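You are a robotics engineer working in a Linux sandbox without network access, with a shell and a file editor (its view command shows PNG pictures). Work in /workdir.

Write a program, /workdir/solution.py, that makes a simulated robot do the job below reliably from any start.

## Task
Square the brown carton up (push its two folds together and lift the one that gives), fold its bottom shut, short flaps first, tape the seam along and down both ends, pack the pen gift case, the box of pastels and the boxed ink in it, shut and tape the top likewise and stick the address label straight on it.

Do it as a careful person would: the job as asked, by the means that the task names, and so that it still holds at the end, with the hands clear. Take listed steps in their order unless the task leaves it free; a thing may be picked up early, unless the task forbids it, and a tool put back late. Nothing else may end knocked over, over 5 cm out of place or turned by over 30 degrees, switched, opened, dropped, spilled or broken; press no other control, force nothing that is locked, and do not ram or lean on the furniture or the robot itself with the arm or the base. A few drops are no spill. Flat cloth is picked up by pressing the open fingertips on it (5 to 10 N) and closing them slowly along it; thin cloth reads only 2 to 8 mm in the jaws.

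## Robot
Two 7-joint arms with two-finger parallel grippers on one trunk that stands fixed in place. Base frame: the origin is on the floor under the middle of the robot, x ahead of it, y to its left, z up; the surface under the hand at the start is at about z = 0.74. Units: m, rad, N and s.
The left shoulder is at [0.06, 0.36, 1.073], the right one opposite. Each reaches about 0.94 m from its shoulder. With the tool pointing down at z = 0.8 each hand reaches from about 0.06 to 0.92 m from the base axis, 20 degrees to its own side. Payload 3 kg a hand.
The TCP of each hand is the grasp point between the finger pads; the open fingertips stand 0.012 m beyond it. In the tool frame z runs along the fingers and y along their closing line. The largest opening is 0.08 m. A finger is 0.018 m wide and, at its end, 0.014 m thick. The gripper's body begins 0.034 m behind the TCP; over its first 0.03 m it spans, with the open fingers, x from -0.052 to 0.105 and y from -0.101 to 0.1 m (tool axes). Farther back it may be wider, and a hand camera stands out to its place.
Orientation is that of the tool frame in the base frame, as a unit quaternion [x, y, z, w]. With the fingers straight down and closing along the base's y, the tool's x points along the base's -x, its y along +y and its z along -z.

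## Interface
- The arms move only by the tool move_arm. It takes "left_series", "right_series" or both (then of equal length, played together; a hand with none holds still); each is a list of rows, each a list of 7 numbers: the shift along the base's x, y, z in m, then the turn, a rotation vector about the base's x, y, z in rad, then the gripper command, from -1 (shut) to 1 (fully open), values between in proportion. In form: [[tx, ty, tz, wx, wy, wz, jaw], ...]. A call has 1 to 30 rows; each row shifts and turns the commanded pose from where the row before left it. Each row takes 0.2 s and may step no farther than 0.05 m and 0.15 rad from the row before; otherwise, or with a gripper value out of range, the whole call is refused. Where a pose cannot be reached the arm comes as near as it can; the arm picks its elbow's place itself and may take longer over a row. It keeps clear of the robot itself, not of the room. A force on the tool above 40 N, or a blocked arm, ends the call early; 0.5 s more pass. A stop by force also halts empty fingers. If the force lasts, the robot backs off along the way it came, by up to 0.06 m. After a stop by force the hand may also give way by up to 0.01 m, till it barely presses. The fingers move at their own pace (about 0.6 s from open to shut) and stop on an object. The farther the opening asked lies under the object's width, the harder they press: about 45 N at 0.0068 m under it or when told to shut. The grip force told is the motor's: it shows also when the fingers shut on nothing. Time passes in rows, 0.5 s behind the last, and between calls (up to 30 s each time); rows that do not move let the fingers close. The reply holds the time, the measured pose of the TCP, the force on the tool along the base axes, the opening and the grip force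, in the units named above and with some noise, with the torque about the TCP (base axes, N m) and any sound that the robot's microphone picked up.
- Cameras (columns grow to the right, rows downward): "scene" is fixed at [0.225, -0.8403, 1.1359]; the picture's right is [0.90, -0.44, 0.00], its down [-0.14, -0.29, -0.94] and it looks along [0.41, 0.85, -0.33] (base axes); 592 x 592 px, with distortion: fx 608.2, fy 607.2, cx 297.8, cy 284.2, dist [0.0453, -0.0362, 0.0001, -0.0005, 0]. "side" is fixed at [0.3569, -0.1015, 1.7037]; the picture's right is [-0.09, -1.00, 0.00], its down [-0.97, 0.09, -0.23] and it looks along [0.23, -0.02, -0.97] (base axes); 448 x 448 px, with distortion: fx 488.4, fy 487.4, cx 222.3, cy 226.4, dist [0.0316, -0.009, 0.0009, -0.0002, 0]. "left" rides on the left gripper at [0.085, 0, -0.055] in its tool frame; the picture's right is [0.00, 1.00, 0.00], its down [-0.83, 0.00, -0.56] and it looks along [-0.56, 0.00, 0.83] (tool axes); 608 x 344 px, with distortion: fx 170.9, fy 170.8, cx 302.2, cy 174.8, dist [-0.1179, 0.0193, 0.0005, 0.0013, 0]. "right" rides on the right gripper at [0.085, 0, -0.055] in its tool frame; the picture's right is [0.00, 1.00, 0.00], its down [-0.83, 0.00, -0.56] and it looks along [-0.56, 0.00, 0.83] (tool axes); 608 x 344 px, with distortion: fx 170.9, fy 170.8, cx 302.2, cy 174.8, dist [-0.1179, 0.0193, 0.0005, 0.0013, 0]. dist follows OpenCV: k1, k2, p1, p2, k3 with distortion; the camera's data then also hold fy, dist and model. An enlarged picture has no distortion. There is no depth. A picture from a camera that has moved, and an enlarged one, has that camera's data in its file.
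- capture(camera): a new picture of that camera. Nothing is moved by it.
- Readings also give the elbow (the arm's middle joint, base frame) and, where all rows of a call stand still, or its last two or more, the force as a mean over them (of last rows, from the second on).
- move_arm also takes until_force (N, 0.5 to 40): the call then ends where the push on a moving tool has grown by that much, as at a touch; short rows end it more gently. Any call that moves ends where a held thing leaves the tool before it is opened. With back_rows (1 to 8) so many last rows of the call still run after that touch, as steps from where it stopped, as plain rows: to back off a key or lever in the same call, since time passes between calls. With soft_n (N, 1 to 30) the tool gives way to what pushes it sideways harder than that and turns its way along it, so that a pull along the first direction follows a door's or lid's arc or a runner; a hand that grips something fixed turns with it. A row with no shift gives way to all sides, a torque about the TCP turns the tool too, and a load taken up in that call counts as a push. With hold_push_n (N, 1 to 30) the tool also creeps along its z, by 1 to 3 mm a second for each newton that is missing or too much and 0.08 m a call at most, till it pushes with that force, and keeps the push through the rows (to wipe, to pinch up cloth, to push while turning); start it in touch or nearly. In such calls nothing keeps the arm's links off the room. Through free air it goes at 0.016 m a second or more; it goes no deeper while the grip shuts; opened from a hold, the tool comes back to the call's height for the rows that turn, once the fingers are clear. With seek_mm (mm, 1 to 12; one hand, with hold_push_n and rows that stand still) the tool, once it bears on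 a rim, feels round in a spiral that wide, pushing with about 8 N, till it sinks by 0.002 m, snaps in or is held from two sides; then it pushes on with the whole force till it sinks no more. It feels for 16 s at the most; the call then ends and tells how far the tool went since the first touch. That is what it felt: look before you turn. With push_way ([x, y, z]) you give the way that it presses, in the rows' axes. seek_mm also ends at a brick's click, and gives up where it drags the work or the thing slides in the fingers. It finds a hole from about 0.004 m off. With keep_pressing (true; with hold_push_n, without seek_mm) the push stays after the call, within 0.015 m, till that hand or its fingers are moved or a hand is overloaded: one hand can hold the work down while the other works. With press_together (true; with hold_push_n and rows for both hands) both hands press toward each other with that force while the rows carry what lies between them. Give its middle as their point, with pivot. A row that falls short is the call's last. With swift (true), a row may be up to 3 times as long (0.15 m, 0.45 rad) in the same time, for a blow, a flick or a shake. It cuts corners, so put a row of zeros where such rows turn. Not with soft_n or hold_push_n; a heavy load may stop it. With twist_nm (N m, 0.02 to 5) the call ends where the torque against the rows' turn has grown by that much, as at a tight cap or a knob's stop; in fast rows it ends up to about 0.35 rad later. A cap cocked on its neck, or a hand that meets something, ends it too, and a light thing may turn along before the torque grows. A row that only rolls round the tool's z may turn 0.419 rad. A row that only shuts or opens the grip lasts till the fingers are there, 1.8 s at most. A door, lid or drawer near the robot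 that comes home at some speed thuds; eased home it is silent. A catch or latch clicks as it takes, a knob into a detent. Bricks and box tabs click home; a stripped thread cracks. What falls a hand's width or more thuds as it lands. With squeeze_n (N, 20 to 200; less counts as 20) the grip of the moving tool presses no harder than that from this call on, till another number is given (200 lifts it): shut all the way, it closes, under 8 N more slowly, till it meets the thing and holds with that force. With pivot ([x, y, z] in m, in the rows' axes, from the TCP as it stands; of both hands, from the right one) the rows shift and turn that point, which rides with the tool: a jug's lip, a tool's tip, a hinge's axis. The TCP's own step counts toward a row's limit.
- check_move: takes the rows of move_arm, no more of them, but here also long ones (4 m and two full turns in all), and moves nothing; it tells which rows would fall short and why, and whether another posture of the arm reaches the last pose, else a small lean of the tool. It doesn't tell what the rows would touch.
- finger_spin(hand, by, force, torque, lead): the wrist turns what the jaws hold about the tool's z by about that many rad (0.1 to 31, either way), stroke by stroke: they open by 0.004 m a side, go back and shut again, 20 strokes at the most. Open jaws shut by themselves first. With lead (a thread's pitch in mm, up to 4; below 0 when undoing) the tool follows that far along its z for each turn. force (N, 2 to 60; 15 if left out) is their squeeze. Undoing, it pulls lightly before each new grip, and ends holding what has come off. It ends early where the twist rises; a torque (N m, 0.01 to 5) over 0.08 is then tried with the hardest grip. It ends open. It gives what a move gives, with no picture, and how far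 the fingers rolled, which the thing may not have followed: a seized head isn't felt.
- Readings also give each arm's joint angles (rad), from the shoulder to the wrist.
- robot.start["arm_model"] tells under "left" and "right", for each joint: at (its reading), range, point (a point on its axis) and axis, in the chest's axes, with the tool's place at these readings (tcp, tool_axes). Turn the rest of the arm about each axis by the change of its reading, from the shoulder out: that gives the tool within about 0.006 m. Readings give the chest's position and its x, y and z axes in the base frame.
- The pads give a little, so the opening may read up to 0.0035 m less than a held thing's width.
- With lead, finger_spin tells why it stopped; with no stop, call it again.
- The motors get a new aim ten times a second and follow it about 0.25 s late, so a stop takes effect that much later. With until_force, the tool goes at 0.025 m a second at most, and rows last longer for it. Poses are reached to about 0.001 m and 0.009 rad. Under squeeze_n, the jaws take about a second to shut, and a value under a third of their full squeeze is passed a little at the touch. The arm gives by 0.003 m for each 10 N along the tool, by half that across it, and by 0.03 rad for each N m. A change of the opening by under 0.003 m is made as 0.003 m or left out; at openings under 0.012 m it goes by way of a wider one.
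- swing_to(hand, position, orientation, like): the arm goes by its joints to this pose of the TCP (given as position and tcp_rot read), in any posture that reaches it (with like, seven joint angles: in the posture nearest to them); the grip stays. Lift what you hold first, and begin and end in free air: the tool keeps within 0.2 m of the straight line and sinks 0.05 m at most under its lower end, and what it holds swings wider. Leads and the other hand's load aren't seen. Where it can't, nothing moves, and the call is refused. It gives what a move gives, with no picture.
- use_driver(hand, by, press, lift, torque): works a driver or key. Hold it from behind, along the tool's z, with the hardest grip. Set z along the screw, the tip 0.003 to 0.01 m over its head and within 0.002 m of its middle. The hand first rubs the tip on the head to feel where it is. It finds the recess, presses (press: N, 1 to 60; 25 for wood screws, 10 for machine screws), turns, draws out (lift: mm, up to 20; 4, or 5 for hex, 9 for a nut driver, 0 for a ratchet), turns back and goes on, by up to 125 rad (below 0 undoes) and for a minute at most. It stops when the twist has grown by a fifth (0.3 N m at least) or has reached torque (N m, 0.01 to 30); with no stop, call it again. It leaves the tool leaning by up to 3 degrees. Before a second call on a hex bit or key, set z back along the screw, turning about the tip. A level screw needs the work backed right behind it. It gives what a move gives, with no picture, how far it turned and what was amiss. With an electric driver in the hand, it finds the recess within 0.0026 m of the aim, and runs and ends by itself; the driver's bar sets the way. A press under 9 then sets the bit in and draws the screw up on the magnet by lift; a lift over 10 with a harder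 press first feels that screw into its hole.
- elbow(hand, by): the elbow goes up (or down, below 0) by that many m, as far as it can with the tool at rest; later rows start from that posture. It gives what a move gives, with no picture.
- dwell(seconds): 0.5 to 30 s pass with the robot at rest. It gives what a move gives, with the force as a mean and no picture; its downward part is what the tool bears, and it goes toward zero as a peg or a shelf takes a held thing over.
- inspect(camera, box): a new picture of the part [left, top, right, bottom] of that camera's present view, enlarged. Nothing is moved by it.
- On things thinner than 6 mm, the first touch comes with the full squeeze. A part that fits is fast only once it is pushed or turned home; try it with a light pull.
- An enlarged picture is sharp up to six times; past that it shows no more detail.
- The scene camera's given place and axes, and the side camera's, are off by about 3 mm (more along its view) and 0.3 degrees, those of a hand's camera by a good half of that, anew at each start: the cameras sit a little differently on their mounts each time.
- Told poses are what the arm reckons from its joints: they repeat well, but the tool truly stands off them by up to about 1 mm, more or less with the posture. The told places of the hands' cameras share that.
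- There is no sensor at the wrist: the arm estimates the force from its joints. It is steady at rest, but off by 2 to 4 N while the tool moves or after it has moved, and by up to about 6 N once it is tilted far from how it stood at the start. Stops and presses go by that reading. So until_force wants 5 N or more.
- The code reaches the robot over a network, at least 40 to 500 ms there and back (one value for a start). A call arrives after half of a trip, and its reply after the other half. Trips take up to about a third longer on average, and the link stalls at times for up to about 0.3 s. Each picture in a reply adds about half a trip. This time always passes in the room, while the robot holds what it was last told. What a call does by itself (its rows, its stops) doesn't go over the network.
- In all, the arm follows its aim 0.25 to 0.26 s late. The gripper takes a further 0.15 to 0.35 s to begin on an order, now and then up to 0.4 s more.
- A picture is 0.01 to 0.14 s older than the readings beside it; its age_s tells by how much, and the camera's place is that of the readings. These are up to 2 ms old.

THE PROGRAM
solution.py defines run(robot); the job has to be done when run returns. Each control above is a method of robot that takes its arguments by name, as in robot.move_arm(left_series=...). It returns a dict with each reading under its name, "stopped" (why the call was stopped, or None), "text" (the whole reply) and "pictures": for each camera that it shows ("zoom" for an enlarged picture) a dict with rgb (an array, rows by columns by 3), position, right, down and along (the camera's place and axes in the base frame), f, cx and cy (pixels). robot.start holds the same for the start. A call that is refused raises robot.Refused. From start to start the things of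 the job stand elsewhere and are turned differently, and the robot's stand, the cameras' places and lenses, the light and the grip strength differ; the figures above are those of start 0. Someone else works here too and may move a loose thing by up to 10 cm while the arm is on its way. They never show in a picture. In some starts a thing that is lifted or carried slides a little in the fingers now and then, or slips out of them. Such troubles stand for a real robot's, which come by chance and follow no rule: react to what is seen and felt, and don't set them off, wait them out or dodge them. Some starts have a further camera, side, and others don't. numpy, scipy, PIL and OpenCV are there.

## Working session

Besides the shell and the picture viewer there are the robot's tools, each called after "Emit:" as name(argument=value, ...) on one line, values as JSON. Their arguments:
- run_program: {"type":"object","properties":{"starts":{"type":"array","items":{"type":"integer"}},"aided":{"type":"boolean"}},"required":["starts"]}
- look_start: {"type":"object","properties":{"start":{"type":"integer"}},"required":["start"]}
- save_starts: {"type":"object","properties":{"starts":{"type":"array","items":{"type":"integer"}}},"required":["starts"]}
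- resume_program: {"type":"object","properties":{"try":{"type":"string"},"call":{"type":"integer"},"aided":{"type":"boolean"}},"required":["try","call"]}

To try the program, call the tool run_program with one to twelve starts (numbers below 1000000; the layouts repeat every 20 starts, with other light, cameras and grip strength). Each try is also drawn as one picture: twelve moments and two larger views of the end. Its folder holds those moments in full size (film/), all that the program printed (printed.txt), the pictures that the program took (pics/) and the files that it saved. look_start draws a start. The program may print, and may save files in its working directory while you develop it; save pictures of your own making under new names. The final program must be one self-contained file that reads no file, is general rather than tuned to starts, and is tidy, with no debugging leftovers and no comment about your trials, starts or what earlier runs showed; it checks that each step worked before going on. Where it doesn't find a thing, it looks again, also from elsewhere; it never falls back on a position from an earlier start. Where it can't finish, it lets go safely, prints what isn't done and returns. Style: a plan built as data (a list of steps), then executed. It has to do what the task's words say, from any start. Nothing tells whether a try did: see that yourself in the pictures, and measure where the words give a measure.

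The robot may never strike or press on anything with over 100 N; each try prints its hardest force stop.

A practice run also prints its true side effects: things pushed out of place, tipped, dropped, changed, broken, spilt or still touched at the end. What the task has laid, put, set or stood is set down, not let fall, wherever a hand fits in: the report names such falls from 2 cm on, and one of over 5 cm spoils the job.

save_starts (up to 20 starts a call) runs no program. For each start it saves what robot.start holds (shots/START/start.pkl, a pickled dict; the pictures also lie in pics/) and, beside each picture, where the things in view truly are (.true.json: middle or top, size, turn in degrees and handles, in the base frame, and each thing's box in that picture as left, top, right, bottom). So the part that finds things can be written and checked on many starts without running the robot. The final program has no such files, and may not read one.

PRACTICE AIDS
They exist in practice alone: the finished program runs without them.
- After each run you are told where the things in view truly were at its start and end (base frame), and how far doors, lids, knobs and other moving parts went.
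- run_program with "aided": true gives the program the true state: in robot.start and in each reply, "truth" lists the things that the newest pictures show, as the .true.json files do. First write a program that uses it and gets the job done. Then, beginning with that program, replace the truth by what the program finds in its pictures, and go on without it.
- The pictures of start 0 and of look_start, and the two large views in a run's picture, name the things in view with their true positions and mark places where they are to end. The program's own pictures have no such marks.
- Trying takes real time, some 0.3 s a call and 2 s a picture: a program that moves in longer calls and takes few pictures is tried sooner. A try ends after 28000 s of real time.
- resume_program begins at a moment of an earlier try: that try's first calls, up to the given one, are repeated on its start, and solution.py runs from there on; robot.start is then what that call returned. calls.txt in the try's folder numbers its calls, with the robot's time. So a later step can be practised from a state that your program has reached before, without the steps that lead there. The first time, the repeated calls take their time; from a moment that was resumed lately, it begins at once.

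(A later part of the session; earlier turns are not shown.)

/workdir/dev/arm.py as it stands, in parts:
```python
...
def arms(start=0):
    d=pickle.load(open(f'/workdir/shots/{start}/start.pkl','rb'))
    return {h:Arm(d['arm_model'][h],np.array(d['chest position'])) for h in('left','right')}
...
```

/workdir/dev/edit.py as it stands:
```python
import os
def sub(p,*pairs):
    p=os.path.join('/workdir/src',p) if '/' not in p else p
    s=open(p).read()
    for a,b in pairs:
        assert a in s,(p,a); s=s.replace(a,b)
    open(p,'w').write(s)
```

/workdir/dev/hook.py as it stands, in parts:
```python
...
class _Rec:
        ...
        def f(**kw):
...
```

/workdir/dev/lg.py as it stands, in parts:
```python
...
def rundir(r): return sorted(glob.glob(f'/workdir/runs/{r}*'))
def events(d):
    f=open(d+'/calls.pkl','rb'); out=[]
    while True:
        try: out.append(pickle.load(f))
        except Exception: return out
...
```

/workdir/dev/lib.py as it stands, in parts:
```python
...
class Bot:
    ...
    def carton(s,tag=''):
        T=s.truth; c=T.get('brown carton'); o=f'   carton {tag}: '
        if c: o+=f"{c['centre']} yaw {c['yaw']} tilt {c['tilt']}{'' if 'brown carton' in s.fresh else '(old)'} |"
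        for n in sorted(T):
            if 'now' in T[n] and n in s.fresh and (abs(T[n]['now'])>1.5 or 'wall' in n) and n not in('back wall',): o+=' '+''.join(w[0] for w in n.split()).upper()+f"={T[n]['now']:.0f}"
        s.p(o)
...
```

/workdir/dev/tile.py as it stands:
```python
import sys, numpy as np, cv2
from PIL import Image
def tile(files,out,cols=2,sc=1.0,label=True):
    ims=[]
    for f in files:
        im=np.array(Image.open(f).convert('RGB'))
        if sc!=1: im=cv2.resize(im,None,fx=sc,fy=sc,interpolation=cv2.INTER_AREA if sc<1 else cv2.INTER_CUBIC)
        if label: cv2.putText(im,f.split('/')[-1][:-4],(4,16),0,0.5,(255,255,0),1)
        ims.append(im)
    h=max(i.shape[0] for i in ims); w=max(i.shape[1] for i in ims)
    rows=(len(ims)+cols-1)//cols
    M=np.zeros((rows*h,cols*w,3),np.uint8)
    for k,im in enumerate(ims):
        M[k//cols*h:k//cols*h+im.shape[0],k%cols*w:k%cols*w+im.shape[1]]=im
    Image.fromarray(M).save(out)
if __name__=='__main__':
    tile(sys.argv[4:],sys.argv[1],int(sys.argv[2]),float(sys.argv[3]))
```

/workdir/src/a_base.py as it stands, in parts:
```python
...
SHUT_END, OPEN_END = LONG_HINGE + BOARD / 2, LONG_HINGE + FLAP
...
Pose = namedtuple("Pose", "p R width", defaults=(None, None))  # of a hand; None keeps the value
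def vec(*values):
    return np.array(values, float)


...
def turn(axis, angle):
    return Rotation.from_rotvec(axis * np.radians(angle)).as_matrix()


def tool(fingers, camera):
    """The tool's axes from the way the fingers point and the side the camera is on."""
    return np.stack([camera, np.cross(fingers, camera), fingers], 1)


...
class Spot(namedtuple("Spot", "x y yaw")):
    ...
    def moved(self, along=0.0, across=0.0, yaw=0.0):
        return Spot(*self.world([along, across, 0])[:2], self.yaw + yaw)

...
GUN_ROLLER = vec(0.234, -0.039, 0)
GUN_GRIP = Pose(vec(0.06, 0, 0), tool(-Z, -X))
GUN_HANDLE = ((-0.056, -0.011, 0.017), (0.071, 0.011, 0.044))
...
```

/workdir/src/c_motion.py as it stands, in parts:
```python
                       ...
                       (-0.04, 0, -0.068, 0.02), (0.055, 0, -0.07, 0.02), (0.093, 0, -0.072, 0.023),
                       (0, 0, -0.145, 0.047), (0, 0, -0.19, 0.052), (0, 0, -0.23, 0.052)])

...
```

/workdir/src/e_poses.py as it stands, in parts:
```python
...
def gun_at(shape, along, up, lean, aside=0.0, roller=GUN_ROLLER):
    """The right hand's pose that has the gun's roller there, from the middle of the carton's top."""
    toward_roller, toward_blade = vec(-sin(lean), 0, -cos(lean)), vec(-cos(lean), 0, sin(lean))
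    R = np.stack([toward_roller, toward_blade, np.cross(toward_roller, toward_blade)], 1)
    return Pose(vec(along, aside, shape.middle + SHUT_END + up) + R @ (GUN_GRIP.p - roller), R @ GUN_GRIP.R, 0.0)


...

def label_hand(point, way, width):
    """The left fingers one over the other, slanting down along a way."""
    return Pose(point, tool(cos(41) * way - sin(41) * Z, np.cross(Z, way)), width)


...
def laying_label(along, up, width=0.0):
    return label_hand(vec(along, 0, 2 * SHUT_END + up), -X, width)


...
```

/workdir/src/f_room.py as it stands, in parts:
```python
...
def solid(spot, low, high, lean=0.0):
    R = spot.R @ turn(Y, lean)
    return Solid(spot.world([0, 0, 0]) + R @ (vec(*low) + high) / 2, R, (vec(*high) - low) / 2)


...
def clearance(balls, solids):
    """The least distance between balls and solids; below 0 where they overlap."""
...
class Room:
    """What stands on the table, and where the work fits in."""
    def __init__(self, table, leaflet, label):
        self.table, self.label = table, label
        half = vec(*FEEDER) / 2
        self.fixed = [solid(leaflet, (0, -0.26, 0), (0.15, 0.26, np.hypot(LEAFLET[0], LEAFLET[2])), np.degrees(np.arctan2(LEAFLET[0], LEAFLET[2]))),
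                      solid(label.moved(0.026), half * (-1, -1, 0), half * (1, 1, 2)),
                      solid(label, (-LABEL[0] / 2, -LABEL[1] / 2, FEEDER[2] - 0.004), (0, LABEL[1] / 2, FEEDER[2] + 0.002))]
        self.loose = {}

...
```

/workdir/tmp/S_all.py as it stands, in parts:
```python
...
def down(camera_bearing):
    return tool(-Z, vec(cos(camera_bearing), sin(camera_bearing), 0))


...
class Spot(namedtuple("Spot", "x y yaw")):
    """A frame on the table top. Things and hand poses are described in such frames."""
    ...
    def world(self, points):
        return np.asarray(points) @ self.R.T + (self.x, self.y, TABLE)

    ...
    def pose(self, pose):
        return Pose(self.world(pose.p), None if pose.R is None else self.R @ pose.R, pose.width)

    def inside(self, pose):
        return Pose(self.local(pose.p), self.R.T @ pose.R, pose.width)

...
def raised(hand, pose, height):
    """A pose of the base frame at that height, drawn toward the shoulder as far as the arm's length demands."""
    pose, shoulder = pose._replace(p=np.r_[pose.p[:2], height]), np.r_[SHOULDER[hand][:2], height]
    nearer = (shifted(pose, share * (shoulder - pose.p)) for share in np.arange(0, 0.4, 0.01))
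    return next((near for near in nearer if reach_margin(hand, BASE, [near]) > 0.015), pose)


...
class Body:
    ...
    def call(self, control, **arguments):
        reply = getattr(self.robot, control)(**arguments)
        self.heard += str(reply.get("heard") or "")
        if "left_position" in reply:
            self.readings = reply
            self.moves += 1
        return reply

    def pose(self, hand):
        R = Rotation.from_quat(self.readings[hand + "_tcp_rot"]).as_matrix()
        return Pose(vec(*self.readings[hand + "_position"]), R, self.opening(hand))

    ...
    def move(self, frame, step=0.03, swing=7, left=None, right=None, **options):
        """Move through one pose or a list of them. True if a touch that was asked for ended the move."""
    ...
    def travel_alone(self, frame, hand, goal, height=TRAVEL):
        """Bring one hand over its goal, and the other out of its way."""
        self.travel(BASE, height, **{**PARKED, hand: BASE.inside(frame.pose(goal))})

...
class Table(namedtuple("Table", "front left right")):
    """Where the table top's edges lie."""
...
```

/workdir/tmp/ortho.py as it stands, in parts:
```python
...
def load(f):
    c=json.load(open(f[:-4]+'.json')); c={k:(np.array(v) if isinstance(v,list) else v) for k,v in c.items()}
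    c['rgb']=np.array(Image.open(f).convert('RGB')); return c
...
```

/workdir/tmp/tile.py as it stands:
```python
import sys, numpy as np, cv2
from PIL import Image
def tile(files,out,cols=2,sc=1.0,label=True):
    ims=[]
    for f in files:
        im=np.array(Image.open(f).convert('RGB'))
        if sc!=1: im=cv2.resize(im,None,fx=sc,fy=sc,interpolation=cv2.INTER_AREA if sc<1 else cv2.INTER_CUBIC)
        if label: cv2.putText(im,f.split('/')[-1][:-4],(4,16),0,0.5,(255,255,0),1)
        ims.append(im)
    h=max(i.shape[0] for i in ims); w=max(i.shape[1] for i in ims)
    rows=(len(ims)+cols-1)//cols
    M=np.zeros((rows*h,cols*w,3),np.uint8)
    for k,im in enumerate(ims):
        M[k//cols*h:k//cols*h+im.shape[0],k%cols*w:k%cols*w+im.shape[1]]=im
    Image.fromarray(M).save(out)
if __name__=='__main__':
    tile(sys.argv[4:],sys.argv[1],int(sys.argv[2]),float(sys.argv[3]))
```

View /workdir/tmp/a.png

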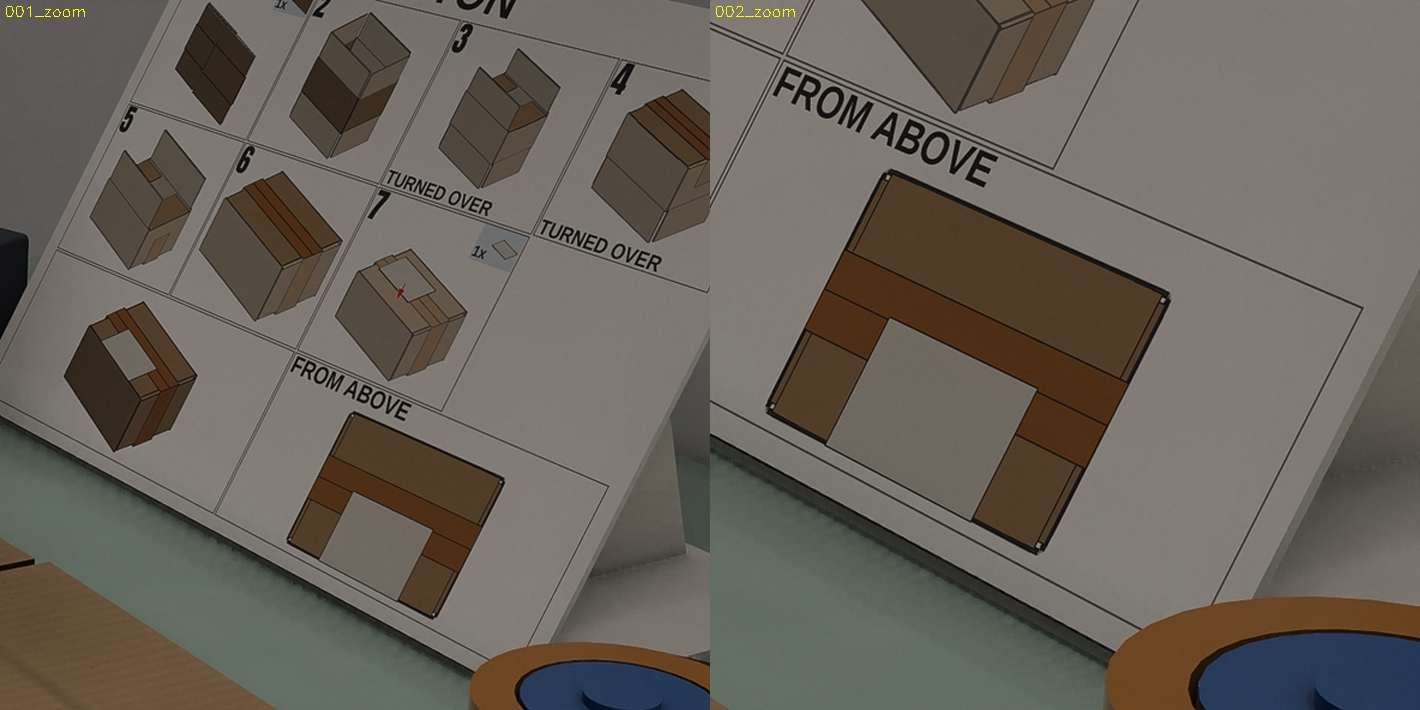

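```bash
cd /workdir; cat > tmp/k9.py <<'EOF'
from k4 import *
import lg,pickle,json,glob
E=lg.events(lg.rundir('107')[0]); r=[x['r'] for k,n,x in E if k=='call' and n==379][0]
print(r['text'][-600:])
P=Pose(vec(*r['right_position']),Rotation.from_quat(r['right_tcp_rot']).as_matrix(),0.02)
room=Room(Table(.315,.16,-.743),Spot(.702,-.2915,0),Spot(.676,.021,14))
for z,rad in((-.23,.052),(-.255,.052),(-.265,.052)):
    b=np.r_[P.p+P.R@[0,0,z],rad][None]; print(z,b,clearance(b,room.fixed[:1]))
a=arm.arms(15)['right']; p,R,PP,AA=a.fk(np.array(r['right_joint angles'])); print(PP[5],AA[5],PP[6])
print(Spot(.480,-.260,215.8).pose(gun_at(UPRIGHT,-.137,-.05,-8)).p,P.p)
sc=pickle.load(open('/workdir/tmp/scenes.pkl','rb'))
for s,c in sc.items():
    for g in glob.glob(f'/workdir/shots/{s}/pics/*.true.json'):
        d=json.load(open(g)); t=[t for t in d if t['name']=='carton leaflet']
        if t: t=t[0]; print(s,round(1000*(c['lf'][0]-t['centre'][0]+t['size'][1]/2)),round(1000*(c['lf'][1]-t['centre'][1])),round(c['lf'][2]-t['yaw']-90,1),t['size'],end=' | '); break
EOF
cd tmp; python k9.py
```

```text
]
right_tcp_rot: [-0.364, -0.607, -0.274, 0.651]
right_contact_force: [1.6, 2.3, -7.5]
right_torque: [0.38, 0.25, 0.17]
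right_opening: 0.0221
right_grasp_force: 42.2
right_joint angles: [-0.014, 0.927, 0.051, 1.321, 1.127, 2.014, 0.948]
right_elbow: [0.3619, -0.36, 1.197]
right joints allow a turn about the tool's z of: [1.047, -4.712]
the right wrist leant on something, up to 10 N
chest position: [0.0002, 0.0001, 1.073]
chest axes: [[1.0, 0.0, 0.0], [0.0, 1.0, 0.0], [0.0, 0.0, 1.0]]
stops so far: 1
stopped in row 14 (right hand): the arm was blocked; the commanded pose is now the measured one
-0.23 [[ 0.78 -0.33  0.96  0.05]] 0.016327268184037243
-0.255 [[ 0.79 -0.35  0.96  0.05]] 0.00441555126198221
-0.265 [[ 0.8  -0.36  0.96  0.05]] -0.00034913550683984135
[ 0.71 -0.35  1.02] [0.56 0.41 0.72] [ 0.7  -0.22  0.96]
[ 0.64 -0.14  0.96] [ 0.64 -0.14  0.96]Traceback (most recent call last):
  File "/workdir/tmp/k9.py", line 14, in <module>
    d=json.load(open(g)); t=[t for t in d if t['name']=='carton leaflet']
                                             ~^^^^^^^^
TypeError: string indices must be integers, not 'str'
```

```bash
cd /workdir; python3 - <<'EOF'
import sys; sys.path.insert(0,'dev')
from edit import sub
sub('src/a_base.py',('GUN_GRIP = Pose(vec(0.06, 0, 0), tool(-Z, -X))','GUN_GRIP = Pose(vec(0.06, 0, 0), turn(Y, -14) @ tool(-Z, -X))'))
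sub('src/c_motion.py',('(0, 0, -0.19, 0.052), (0, 0, -0.23, 0.052)])','(0, 0, -0.185, 0.052), (0, 0, -0.22, 0.052), (0, 0, -0.258, 0.056)])'))
sub('src/f_room.py',('solid(leaflet, (0, -0.26, 0)','solid(leaflet.moved(-0.013), (0, -0.26, 0)'))
sub('src/e_poses.py',('label_hand(vec(along, 0, 2 * SHUT_END + up), -X, width)','label_hand(vec(along, LABEL_ASIDE, 2 * SHUT_END + up), -X, width)'),
('def label_hand(','''LABEL_ASIDE = -0.028                        # from the seam; the leaflet shows the label on one flap


def label_hand('''))
sub('tmp/k9.py',("d=json.load(open(g));","d=json.load(open(g)); d=d if isinstance(d,list) else d['things'];"))
EOF
cd tmp; python k9.py | tail -1; cd ..;  timeout 500 python tmp/t9.py 1 | cut -c1-200
```

```text
4 6 -5 0.3 [0.42, 0.193, 0.265] | 5 2 34 0.3 [0.42, 0.193, 0.265] | 7 3 -3 2.3 [0.42, 0.193, 0.265] | 10 9 -20 -0.4 [0.42, 0.193, 0.265] | 15 8 -7 0.0 [0.42, 0.193, 0.265] | 17 5 25 1.0 [0.42, 0.193, 0.265] |  0 f0.41 l0.21 L0.43 | 0.53 -0.08 -90 m31 | 0.53 -0.23 215 m31 (fix[71, 42, 51] reach19) pas(-2,2,0) G9 17 13 8 1.9s
 1 f0.32 l0.16 L0.43 | 0.43 -0.25 -90 m33 | 0.47 -0.26 220 m20 (fix[65, 38, 19] reach8) tap(14,-4,0) pas(-4,8,-50) G13 15 7 8 4.6s
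 2 f0.36 l0.31 L0.43 | 0.48 0.05 -90 m92 | 0.53 -0.09 210 m25 (fix[36, 42, 51] reach13) tap(6,-10,0) pas(-0,4,0) ink(6,2,0) G13 17 17 13 2.1s
 3 f0.32 l0.21 L0.43 | 0.43 -0.09 -90 m32 | 0.47 -0.25 220 m29 (fix[62, 46, 41] reach17) pen(-0,2,0) ink(2,-0,0) G9 20 40 17 1.8s
 4 f0.32 l0.16 L0.33 | 0.43 -0.11 -90 m75 | 0.45 -0.30 215 m7 (fix[7, 119, 105] reach-5) tap(12,-6,0) G16 18 33 15 2.3s
 5 f0.27 l0.31 L0.42 | 0.40 -0.01 -90 m50 | 0.46 -0.25 220 m28 (fix[28, 86, 64] reach17) tap(16,-10,0) pas(-2,4,0) G7 37 25 20 3.5s
 6 f0.41 l0.21 L0.44 | 0.53 -0.03 -90 m32 | 0.53 -0.25 215 m31 (fix[118, 81, 62] reach19) pas(-2,4,0) ink(24,-0,0) G9 24 12 16 5.3s
 7 f0.27 l0.26 L0.42 | 0.39 -0.06 -90 m45 | 0.46 -0.24 220 m21 (fix[25, 54, 33] reach19) tap(12,-6,0) G10 11 39 14 3.2s
 8 f0.31 l0.16 L0.45 | 0.45 -0.14 -90 m39 | 0.49 -0.26 215 m25 (fix[46, 46, 24] reach25) tap(8,-8,0) pen(-0,-0,-50) pas(-2,4,-25) ink(14,-0,25) G12 23 14 16 2.9s
 9 f0.36 l0.21 L0.43 | 0.48 -0.08 -90 m51 | 0.48 -0.25 220 m26 (fix[54, 107, 104] reach14) tap(10,-6,0) G13 11 35 15 2.2s
10 f0.32 l0.26 L0.39 | 0.43 -0.16 -90 m31 | 0.48 -0.24 220 m26 (fix[26, 43, 26] reach24) tap(18,2,-25) pas(-2,2,-50) ink(-0,-0,25) G12 35 12 13 10.3s
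11 f0.36 l0.16 L0.46 | 0.48 -0.16 -90 m37 | 0.48 -0.24 220 m25 (fix[72, 24, 39] reach24) tap(4,-8,25) pen(-0,2,0) ink(2,4,25) pas(6,4,-50) G17 13 10 15 4.8s
12 f0.34 l0.31 L0.34 | 0.46 0.02 -90 m53 | 0.46 -0.23 220 m14 (fix[14, 140, 119] reach22) tap(10,-6,0) pas(-0,-0,25) G9 31 18 16 3.5s
13 f0.36 l0.11 L0.41 | 0.48 -0.18 -90 m54 | 0.48 -0.27 215 m25 (fix[80, 71, 79] reach18) tap(10,-2,0) pen(-2,8,0) pas(-2,2,50) G18 23 20 18 2.2s
14 f0.41 l0.21 L0.45 | 0.53 -0.05 -90 m73 | 0.53 -0.21 215 m28 (fix[101, 86, 91] reach16) tap(4,-4,-25) pen(-0,2,0) pas(-0,-0,25) ink(-2,2,0) G13 24 32 15 2.0s
15 f0.32 l0.16 L0.38 | 0.47 -0.11 -90 m69 | 0.47 -0.28 215 m19 (fix[18, 76, 85] reach11) ink(4,2,0) G7 22 10 20 1.8s
16 f0.42 l0.21 L0.43 | 0.54 -0.06 -90 m45 | 0.54 -0.25 215 m22 (fix[79, 95, 72] reach10) tap(18,-4,0) pas(-4,4,50) G12 20 29 8 4.4s
17 f0.33 l0.16 L0.40 | 0.45 -0.13 -90 m27 | 0.48 -0.28 215 m21 (fix[30, 46, 25] reach9) tap(18,-8,0) pas(-0,2,0) ink(8,6,0) G12 28 26 15 4.2s
18 f0.33 l0.16 L0.39 | 0.45 -0.16 -90 m35 | 0.47 -0.28 215 m15 (fix[15, 54, 45] reach11) tap(2,-4,0) pen(-0,4,25) pas(-2,-2,-50) G9 13 14 8 5.8s
19 f0.38 l0.16 L0.41 | 0.50 -0.10 -90 m34 | 0.50 -0.26 215 m29 (fix[50, 83, 60] reach24) tap(10,-4,-25) pen(-0,-0,-25) pas(-0,4,0) G14 14 22 15 2.3s
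```

```bash
cd /workdir; dev/go stop=1 snap=2 from=107:19
```

```text
resume 107_start15 call 365 (19, 'tape the top')
```

Emit:
resume_program(try="107_start15", call=365, aided=true)

```text
start 15: the program ran to its end; ended at 1055 s after 85 calls; force stops 0; side effects: none; picture: runs/109_start15/film.png
truly, at the start (base frame, m): brown carton middle [0.477, -0.254, 0.742], turned -92.0 degrees; pen gift case middle [0.391, 0.054, 0.753], turned -81.0 degrees; brown carton inside top [0.435, -0.253, 0.813], turned -92.0 degrees; box of pastels middle [0.493, 0.088, 0.752], turned -50.0 degrees; boxed ink middle [0.499, -0.033, 0.766], turned 167.0 degrees; address label middle [0.676, 0.021, 0.815], turned -76.0 degrees; brown carton back top flap middle [0.555, -0.398, 0.751], turned to 0.0 degrees (shut 90.0, open 0.0); brown carton right top flap middle [0.55, -0.432, 0.744], turned to -0.0 degrees (shut 90.0, open 0.0); brown carton back wall middle [0.471, -0.394, 0.751], turned to 178.0 degrees (shut 90.0, open 0.0); brown carton right wall middle [0.47, -0.429, 0.744], turned to 2.0 degrees (shut 90.0, open 0.0); blue tape gun middle [0.609, -0.6, 0.769], turned 2.0 degrees; label feeder middle [0.702, 0.027, 0.777], turned -76.0 degrees; brown carton back bottom flap middle [0.388, -0.391, 0.751], turned to 0.0 degrees (shut 90.0, open 0.0); brown carton right bottom flap middle [0.39, -0.426, 0.744], turned to -0.0 degrees (shut 90.0, open 0.0); brown carton front top flap middle [0.561, -0.258, 0.742], turned to 0.0 degrees (shut 90.0, open 0.0); carton leaflet middle [0.791, -0.285, 0.873], turned -90.0 degrees
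truly, at the end (base frame, m): brown carton middle [0.436, -0.205, 0.79], turned 35.0 degrees; pen gift case middle [0.489, -0.296, 0.76], turned 47.0 degrees; boxed ink middle [0.47, -0.246, 0.798], turned -53.0 degrees; address label middle [0.462, -0.241, 0.84], turned -54.0 degrees; brown carton left top flap middle [0.419, -0.305, 0.833], turned to 91.2 degrees (shut 90.0, open 0.0); brown carton front top flap middle [0.457, -0.234, 0.838], turned to 90.4 degrees (shut 90.0, open 0.0); brown carton left wall middle [0.39, -0.326, 0.79], turned to 90.2 degrees (shut 90.0, open 0.0); brown carton back top flap middle [0.498, -0.294, 0.838], turned to 90.4 degrees (shut 90.0, open 0.0); brown carton left bottom flap middle [0.419, -0.305, 0.745], turned to 89.7 degrees (shut 90.0, open 0.0); brown carton back wall middle [0.519, -0.323, 0.79], turned to 89.8 degrees (shut 90.0, open 0.0); brown carton front bottom flap middle [0.457, -0.234, 0.742], turned to 90.0 degrees (shut 90.0, open 0.0); brown carton right top flap middle [0.535, -0.223, 0.833], turned to 91.1 degrees (shut 90.0, open 0.0); brown carton back bottom flap middle [0.498, -0.294, 0.742], turned to 90.0 degrees (shut 90.0, open 0.0); brown carton right wall middle [0.565, -0.202, 0.79], turned to 90.2 degrees (shut 90.0, open 0.0); blue tape gun middle [0.609, -0.6, 0.769], turned 3.0 degrees; carton leaflet middle [0.791, -0.285, 0.873], turned -90.0 degrees
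truly, parts that move: brown carton back top flap turns from 90 (shut) to 0 (open) degrees: 0 at the start, -77.8 to 90.5 on the way, 90.4 at the end; brown carton right top flap turns from 90 (shut) to 0 (open) degrees: -0 at the start, -0 to 145.8 on the way, 91.1 at the end; brown carton back wall turns from 90 (shut) to 0 (open) degrees: 178 at the start, 89.8 to 178 on the way, 89.8 at the end; brown carton right wall turns from 90 (shut) to 0 (open) degrees: 2 at the start, 2 to 90.2 on the way, 90.2 at the end; brown carton back bottom flap turns from 90 (shut) to 0 (open) degrees: 0 at the start, 0 to 90.2 on the way, 90 at the end; brown carton right bottom flap turns from 90 (shut) to 0 (open) degrees: -0 at the start, -0 to 89.9 on the way, 89.8 at the end; brown carton front top flap turns from 90 (shut) to 0 (open) degrees: 0 at the start, -79 to 90.4 on the way, 90.4 at the end; brown carton left top flap turns from 90 (shut) to 0 (open) degrees: 0 at the start, -1.7 to 147.3 on the way, 91.2 at the end
stick the label on: left hand out of reach, approached as far as the arm can: row 9 (row 9: the arm would meet
stopped
```

```bash
cd /workdir; dev/lg.py 109 366 | grep -v "feel:" | cut -c1-200; P=runs/109_start15/pics; ls $P | grep png | tr '\n' ' '; python3 dev/tile.py tmp/a.png 2 1.1 $(ls $P/*zoom.png | tail -1) $(ls $P/*scene.png | tail -1)
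```

```text
== /workdir/runs/109_start15
366 [857] travel:542<observe |L 481,-100,1109 F1,2,-1 |R 481,-420,1110 F0,2,-1
   368 observe True (.481,-.261,215.8) (88.2,(38.0,39.5))
369 [862] travel:542<find |L 419,250,1080 F0,1,-1 |R 488,-675,1000 F1,1,-1
   370 find tape gun ((.519,-.679,4.1),None)
371 [864] travel:542<travel_alone |L 421,250,1080 F0,1,-1 |R 579,-675,1000 F-2,1,-2
372 [866] hover:1177<take_gun |R 579,-675,848 F0,1,-1
   373 hover tape gun (.519,-.679,3.8)
374 [868] take_gun:1390<tape |R 579,-676,810 F-1,1,0
375 [871] take_gun:1391<tape |R 579,-675,769 F0,2,-1
376 [874] take_gun:1392<tape |R 579,-675,769 F0,3,0 o22.1/42
377 [875] take_gun:1393<tape |R 579,-675,789 F0,0,-4 o22.1/42
378 [877] take_gun:1394<tape |R 579,-674,868 F0,0,-5 o22.1/42
379 [881] take_gun:1395<tape |R 450,-678,1078 F1,1,-6 o22.1/42
380 [884] travel:542<tape |L 363,-98,1080 F0,1,-1
381 [892] tape:1435 |R 618,-225,1109 F2,2,-8 o22.1/42
382 [896] tape:1435 |R 643,-146,956 F0,2,-7 o22.1/42
383 [898] reach_under:512<tape |L 412,-205,1018 F0,3,-1 |R 643,-146,956 F1,1,-7 o22.1/41 SHORT l row 5 (row 5: the arm would meet the other arm; short by 0.011 m and 0
384 [900] reach_under:514<tape elbow |R 643,-146,956 F0,2,-7 o22.1/41
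385 [903] reach_under:512<tape |L 447,-285,908 F0,2,-1 |R 643,-146,956 F-1,2,-7 o22.1/42
386 [906] tape:1437 |L 447,-286,855 F0,4,5 |R 643,-146,956 F-1,2,-6 o22.1/42
387 [907] tape:1438 |L 447,-286,852 F0,6,18 |R 643,-146,956 F-1,2,-6 o22.1/42
   396 feel  -108.0
397 [923] tape:1442 |L 447,-286,852 F0,6,18 |R 601,-174,1032 F0,2,-6 o22.1/42 heard snap, rip, rip
   404 feel  8
405 [932] tape:1444 |L 447,-287,852 F1,5,17 |R 586,-184,1023 F2,2,4 o22.1/42
406 [935] tape:1445 |L 358,-163,931 F0,0,0 |R 587,-184,1023 F2,2,6 o22.1/42
407 [942] tape:1446 |R 405,-316,1026 F2,2,5 o22.1/42 heard rip, rip, rip, rip, rip
408 [946] tape:1446 |R 312,-383,984 F2,3,-2 o22.1/42 heard rip, rip
409 [950] tape:1449 |L 535,-222,862 F1,0,-2
410 [952] tape:1450 |L 535,-222,853 F-5,9,20
411 [958] tape:1451 |L 535,-222,853 F-5,9,20 |R 259,-420,946 F3,1,-8 o22.1/42
   415 feel  116
416 [966] tape:1453 |L 536,-222,853 F-1,6,18 |R 265,-416,900 F-6,-3,-6 o22.1/42 heard rip, rip
417 [968] tape:1456 |L 536,-222,853 F-1,6,19 |R 307,-384,949 F0,2,-7 o22.1/42
418 [970] tape:1456 |L 536,-222,853 F-2,6,19 |R 316,-379,956 F-2,-1,-6 o22.1/42 heard snap
419 [973] tape:1460 |L 536,-222,853 F-1,5,18 |R 324,-372,1047 F1,2,-7 o22.1/42
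420 [978] tape:1461 |L 388,-81,1080 F0,1,0 |R 325,-373,1046 F2,2,-7 o22.1/42
421 [982] tape:1462 |R 582,-335,1112 F2,1,-7 o22.1/42
## 421 [982] step (20, 'put the gun back')
422 [987] lay_gun_down:1400 |R 449,-621,1080 F1,2,-6 o22.1/42
423 [992] lay_gun_down:1401 |R 577,-618,781 F0,0,-5 o22.1/42
424 [994] lay_gun_down:1402 |R 577,-618,769 F-1,2,-3 o22.1/42 STOP row 7 (right hand): F changed by as much as 
425 [996] lay_gun_down:1403 |R 577,-618,769 F-1,3,0
426 [998] lay_gun_down:1404 |R 576,-618,850 F1,1,-2
427 [1000] rise:524<travel |R 576,-618,1000 F1,1,-2
428 [1003] travel:542<find |L 419,250,1080 F-1,1,-1 |R 488,-617,1000 F0,0,-2
   429 find tape gun ((.517,-.622,3.3),None)
## 429 [1003] step (21, 'see that the top stays shut')
430 [1005] rise:524<travel |L 420,249,1110 F0,1,-1 |R 488,-617,1110 F0,1,-1
431 [1010] travel:542<observe |L 481,-101,1110 F0,1,-1 |R 480,-421,1110 F1,1,0
   433 observe True (.481,-.260,215.9) (88.5,(92.0,89.3))
435 [0] zoom:1671 inspect
## 435 [1010] step (22, 'stick the label on')
   435 observe True (.481,-.260,215.8) (88.6,(92.0,89.4))
436 [1016] travel:542<take_label |L 574,21,1000 F1,1,-1 |R 421,-560,1080 F0,1,-2
438 [1020] travel:542<take_label |L 568,-5,1000 F-1,0,0
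439 [1022] take_label:1506<stick_label |L 579,-3,826 F-1,1,0
440 [1025] take_label:1507<stick_label |L 624,10,825 F0,2,0
441 [1028] take_label:1508<stick_label |L 626,10,835 F0,4,17 o2.1/42
442 [1032] take_label:1509<stick_label |L 634,13,880 F-1,2,-1 o0.3/42
443 [1034] take_label:1510<stick_label |L 627,11,944 F-2,1,-2 o0.3/42
444 [1036] rise:524<travel |L 627,11,1000 F-1,0,-1 o0.3/42
445 [1041] travel:542<stick_label |L 448,-249,1000 F-1,2,-2 o0.3/42
446 [1043] stick_label:1518 |L 447,-249,959 F-2,0,0 o0.3/42
447 [1049] stick_label:1519 |L 423,-268,864 F1,2,3 o0.3/42
448 [1052] stick_label:1520 |L 423,-268,864 F-2,2,0
449 [1054] stick_label:1521 |L 401,-284,869 F0,1,-1 SHORT l row 9 (row 9: the arm would meet the other arm; short by 0.004 m and 0
## 449 [1054] trouble ('stick the label on', 'left hand out of reach, approached as far as the arm can: row 9 (row 9: the arm would meet the other arm; short by 0.004 m and 0.0 rad)')
425_right.png 427_left.png 428_right.png 430_right.png 433_right.png 492_right.png 495_left.png 496_right.png 497_scene.png 498_zoom.png 500_left.png 513_scene.png 
```

View /workdir/tmp/a.png

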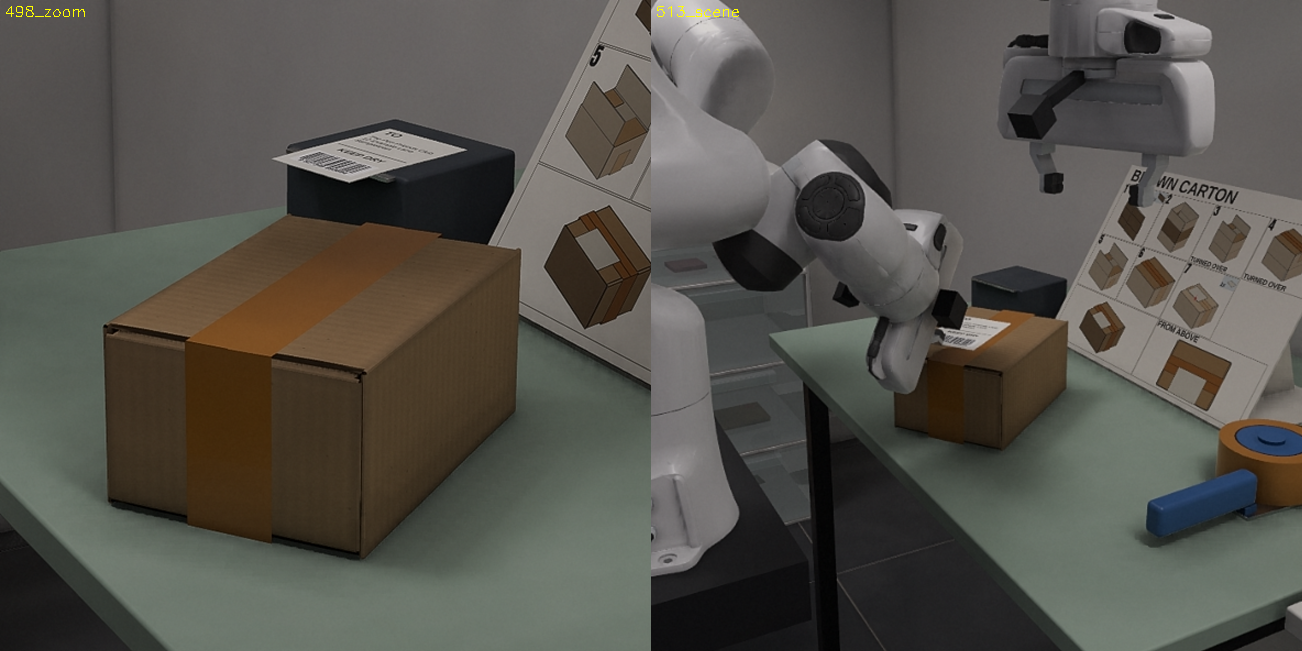

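```bash
cd /workdir; cat >> dev/hook.py <<'EOF'


def farwall(job):
    b = job.body; f = job.carton.spot; z = job.carton.shape.middle
    target = f.world([-HALF_L, 0, z])
    R = f.R @ down(180); p = f.world([-0.125, -0.02, z + 0.13])
    pose = BASE.inside(Pose(p, R, 0.08))
    b.travel_alone(BASE, 'left', pose); b.move(BASE, left=raised('left', pose, pose.p[2]))
    c = b.call('capture', camera='left')['pictures']['left']; d = target - c['position']; k = d @ c['along']
    u, v = c['cx'] + c['f'] * (d @ c['right']) / k, c['cy'] + c['f'] * (d @ c['down']) / k
    b.call('inspect', camera='left', box=[int(u - 88), int(v - 50), int(u + 88), int(v + 50)])
EOF
cat > tmp/e1.py <<'EOF'
def exp(job):
    farwall(job)
EOF
dev/go from=109:21 exp=tmp/e1.py
```

```text
resume 109_start15 call 429 (21, 'see that the top stays shut')
```

Emit:
resume_program(try="109_start15", call=429, aided=true)

```text
start 15: the program ran to its end; ended at 1016 s after 5 calls; force stops 0; side effects: none; picture: runs/110_start15/film.png
truly, at the start (base frame, m): brown carton middle [0.477, -0.254, 0.742], turned -92.0 degrees; pen gift case middle [0.391, 0.054, 0.753], turned -81.0 degrees; brown carton inside top [0.435, -0.253, 0.813], turned -92.0 degrees; box of pastels middle [0.493, 0.088, 0.752], turned -50.0 degrees; boxed ink middle [0.499, -0.033, 0.766], turned 167.0 degrees; address label middle [0.676, 0.021, 0.815], turned -76.0 degrees; brown carton back top flap middle [0.555, -0.398, 0.751], turned to 0.0 degrees (shut 90.0, open 0.0); brown carton right top flap middle [0.55, -0.432, 0.744], turned to -0.0 degrees (shut 90.0, open 0.0); brown carton back wall middle [0.471, -0.394, 0.751], turned to 178.0 degrees (shut 90.0, open 0.0); brown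 carton right wall middle [0.47, -0.429, 0.744], turned to 2.0 degrees (shut 90.0, open 0.0); blue tape gun middle [0.609, -0.6, 0.769], turned 2.0 degrees; label feeder middle [0.702, 0.027, 0.777], turned -76.0 degrees; brown carton back bottom flap middle [0.388, -0.391, 0.751], turned to 0.0 degrees (shut 90.0, open 0.0); brown carton right bottom flap middle [0.39, -0.426, 0.744], turned to -0.0 degrees (shut 90.0, open 0.0); brown carton front top flap middle [0.561, -0.258, 0.742], turned to 0.0 degrees (shut 90.0, open 0.0); carton leaflet middle [0.791, -0.285, 0.873], turned -90.0 degrees
truly, at the end (base frame, m): brown carton middle [0.439, -0.203, 0.79], turned 35.0 degrees; pen gift case middle [0.492, -0.294, 0.76], turned 46.0 degrees; boxed ink middle [0.474, -0.244, 0.798], turned -53.0 degrees; address label middle [0.676, 0.021, 0.815], turned -76.0 degrees; brown carton right top flap middle [0.539, -0.221, 0.834], turned to 90.9 degrees (shut 90.0, open 0.0); brown carton right wall middle [0.568, -0.2, 0.79], turned to 90.2 degrees (shut 90.0, open 0.0); brown carton front top flap middle [0.46, -0.232, 0.838], turned to 90.4 degrees (shut 90.0, open 0.0); brown carton back top flap middle [0.501, -0.292, 0.838], turned to 90.4 degrees (shut 90.0, open 0.0); brown carton right bottom flap middle [0.539, -0.221, 0.745], turned to 89.7 degrees (shut 90.0, open 0.0); brown carton back wall middle [0.522, -0.321, 0.79], turned to 89.8 degrees (shut 90.0, open 0.0); brown carton left top flap middle [0.423, -0.303, 0.834], turned to 90.9 degrees (shut 90.0, open 0.0); brown carton front bottom flap middle [0.46, -0.232, 0.742], turned to 90.0 degrees (shut 90.0, open 0.0); brown carton back bottom flap middle [0.501, -0.292, 0.742], turned to 90.0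 degrees (shut 90.0, open 0.0); carton leaflet middle [0.791, -0.285, 0.873], turned -90.0 degrees; brown carton left wall middle [0.393, -0.324, 0.79], turned to 90.2 degrees (shut 90.0, open 0.0); label feeder middle [0.702, 0.027, 0.777], turned -76.0 degrees
truly, parts that move: brown carton back top flap turns from 90 (shut) to 0 (open) degrees: 0 at the start, 0 to 90.4 on the way, 90.4 at the end; brown carton right top flap turns from 90 (shut) to 0 (open) degrees: -0 at the start, -0 to 90.9 on the way, 90.9 at the end; brown carton back wall turns from 90 (shut) to 0 (open) degrees: 178 at the start, 89.8 to 178 on the way, 89.8 at the end; brown carton right wall turns from 90 (shut) to 0 (open) degrees: 2 at the start, 2 to 90.2 on the way, 90.2 at the end; brown carton back bottom flap turns from 90 (shut) to 0 (open) degrees: 0 at the start, 0 to 90.1 on the way, 90 at the end; brown carton right bottom flap turns from 90 (shut) to 0 (open) degrees: -0 at the start, -0 to 89.8 on the way, 89.7 at the end; brown carton front top flap turns from 90 (shut) to 0 (open) degrees: 0 at the start, 0 to 90.4 on the way, 90.4 at the end; brown carton left top flap turns from 90 (shut) to 0 (open) degrees: 89.1 at the start, 89.1 to 90.9 on the way, 90.9 at the end
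```

```bash
cd /workdir && ls runs | tail -5 && ls runs/110_start15/pics | tail && wc -l src/*.py && cat dev/go
```

```text
106_start15
107_start15
108_start15
109_start15
110_start15
494_right.json
494_right.png
498_left.json
498_left.png
499_zoom.json
499_zoom.png
  205 src/a_base.py
  160 src/b_vision.py
  195 src/c_motion.py
  194 src/d_find.py
  178 src/e_poses.py
  208 src/f_room.py
  480 src/g_job.py
 1620 total
#!/usr/bin/env python3
# go [plain] | go [from=RUN:STEP] [last=N] [stop=1] [snap=1]
import sys,glob,pickle
sys.path.insert(0,'/workdir/dev'); import mk
o=dict(a.split('=') if '=' in a else (a,1) for a in sys.argv[1:])
src=mk.source()
if 'plain' not in o:
    res=None
    if 'from' in o:
        r,s=o['from'].split(':'); d=glob.glob(f'/workdir/runs/{r}*')[0]; res=f'{d}/state{int(s):02d}.pkl'
        f=open(d+'/calls.pkl','rb')
        while True:
            k,n,x=pickle.load(f)
            if k=='step' and x[0]==int(s): print('resume',d.split('/')[-1],'call',n,x); break
    src+=open('/workdir/dev/hook.py').read()+f"\nRESUME={res!r}; LAST={int(o.get('last',99))}; STOP_AT_TROUBLE={int(o.get('stop',0))}; SNAP={int(o.get('snap',0))}\n"
if 'exp' in o: src+=f"AT={int(o.get('at',0))}\n"+open(o['exp']).read()
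compile(src,'solution.py','exec'); open('/workdir/solution.py','w').write(src)
```

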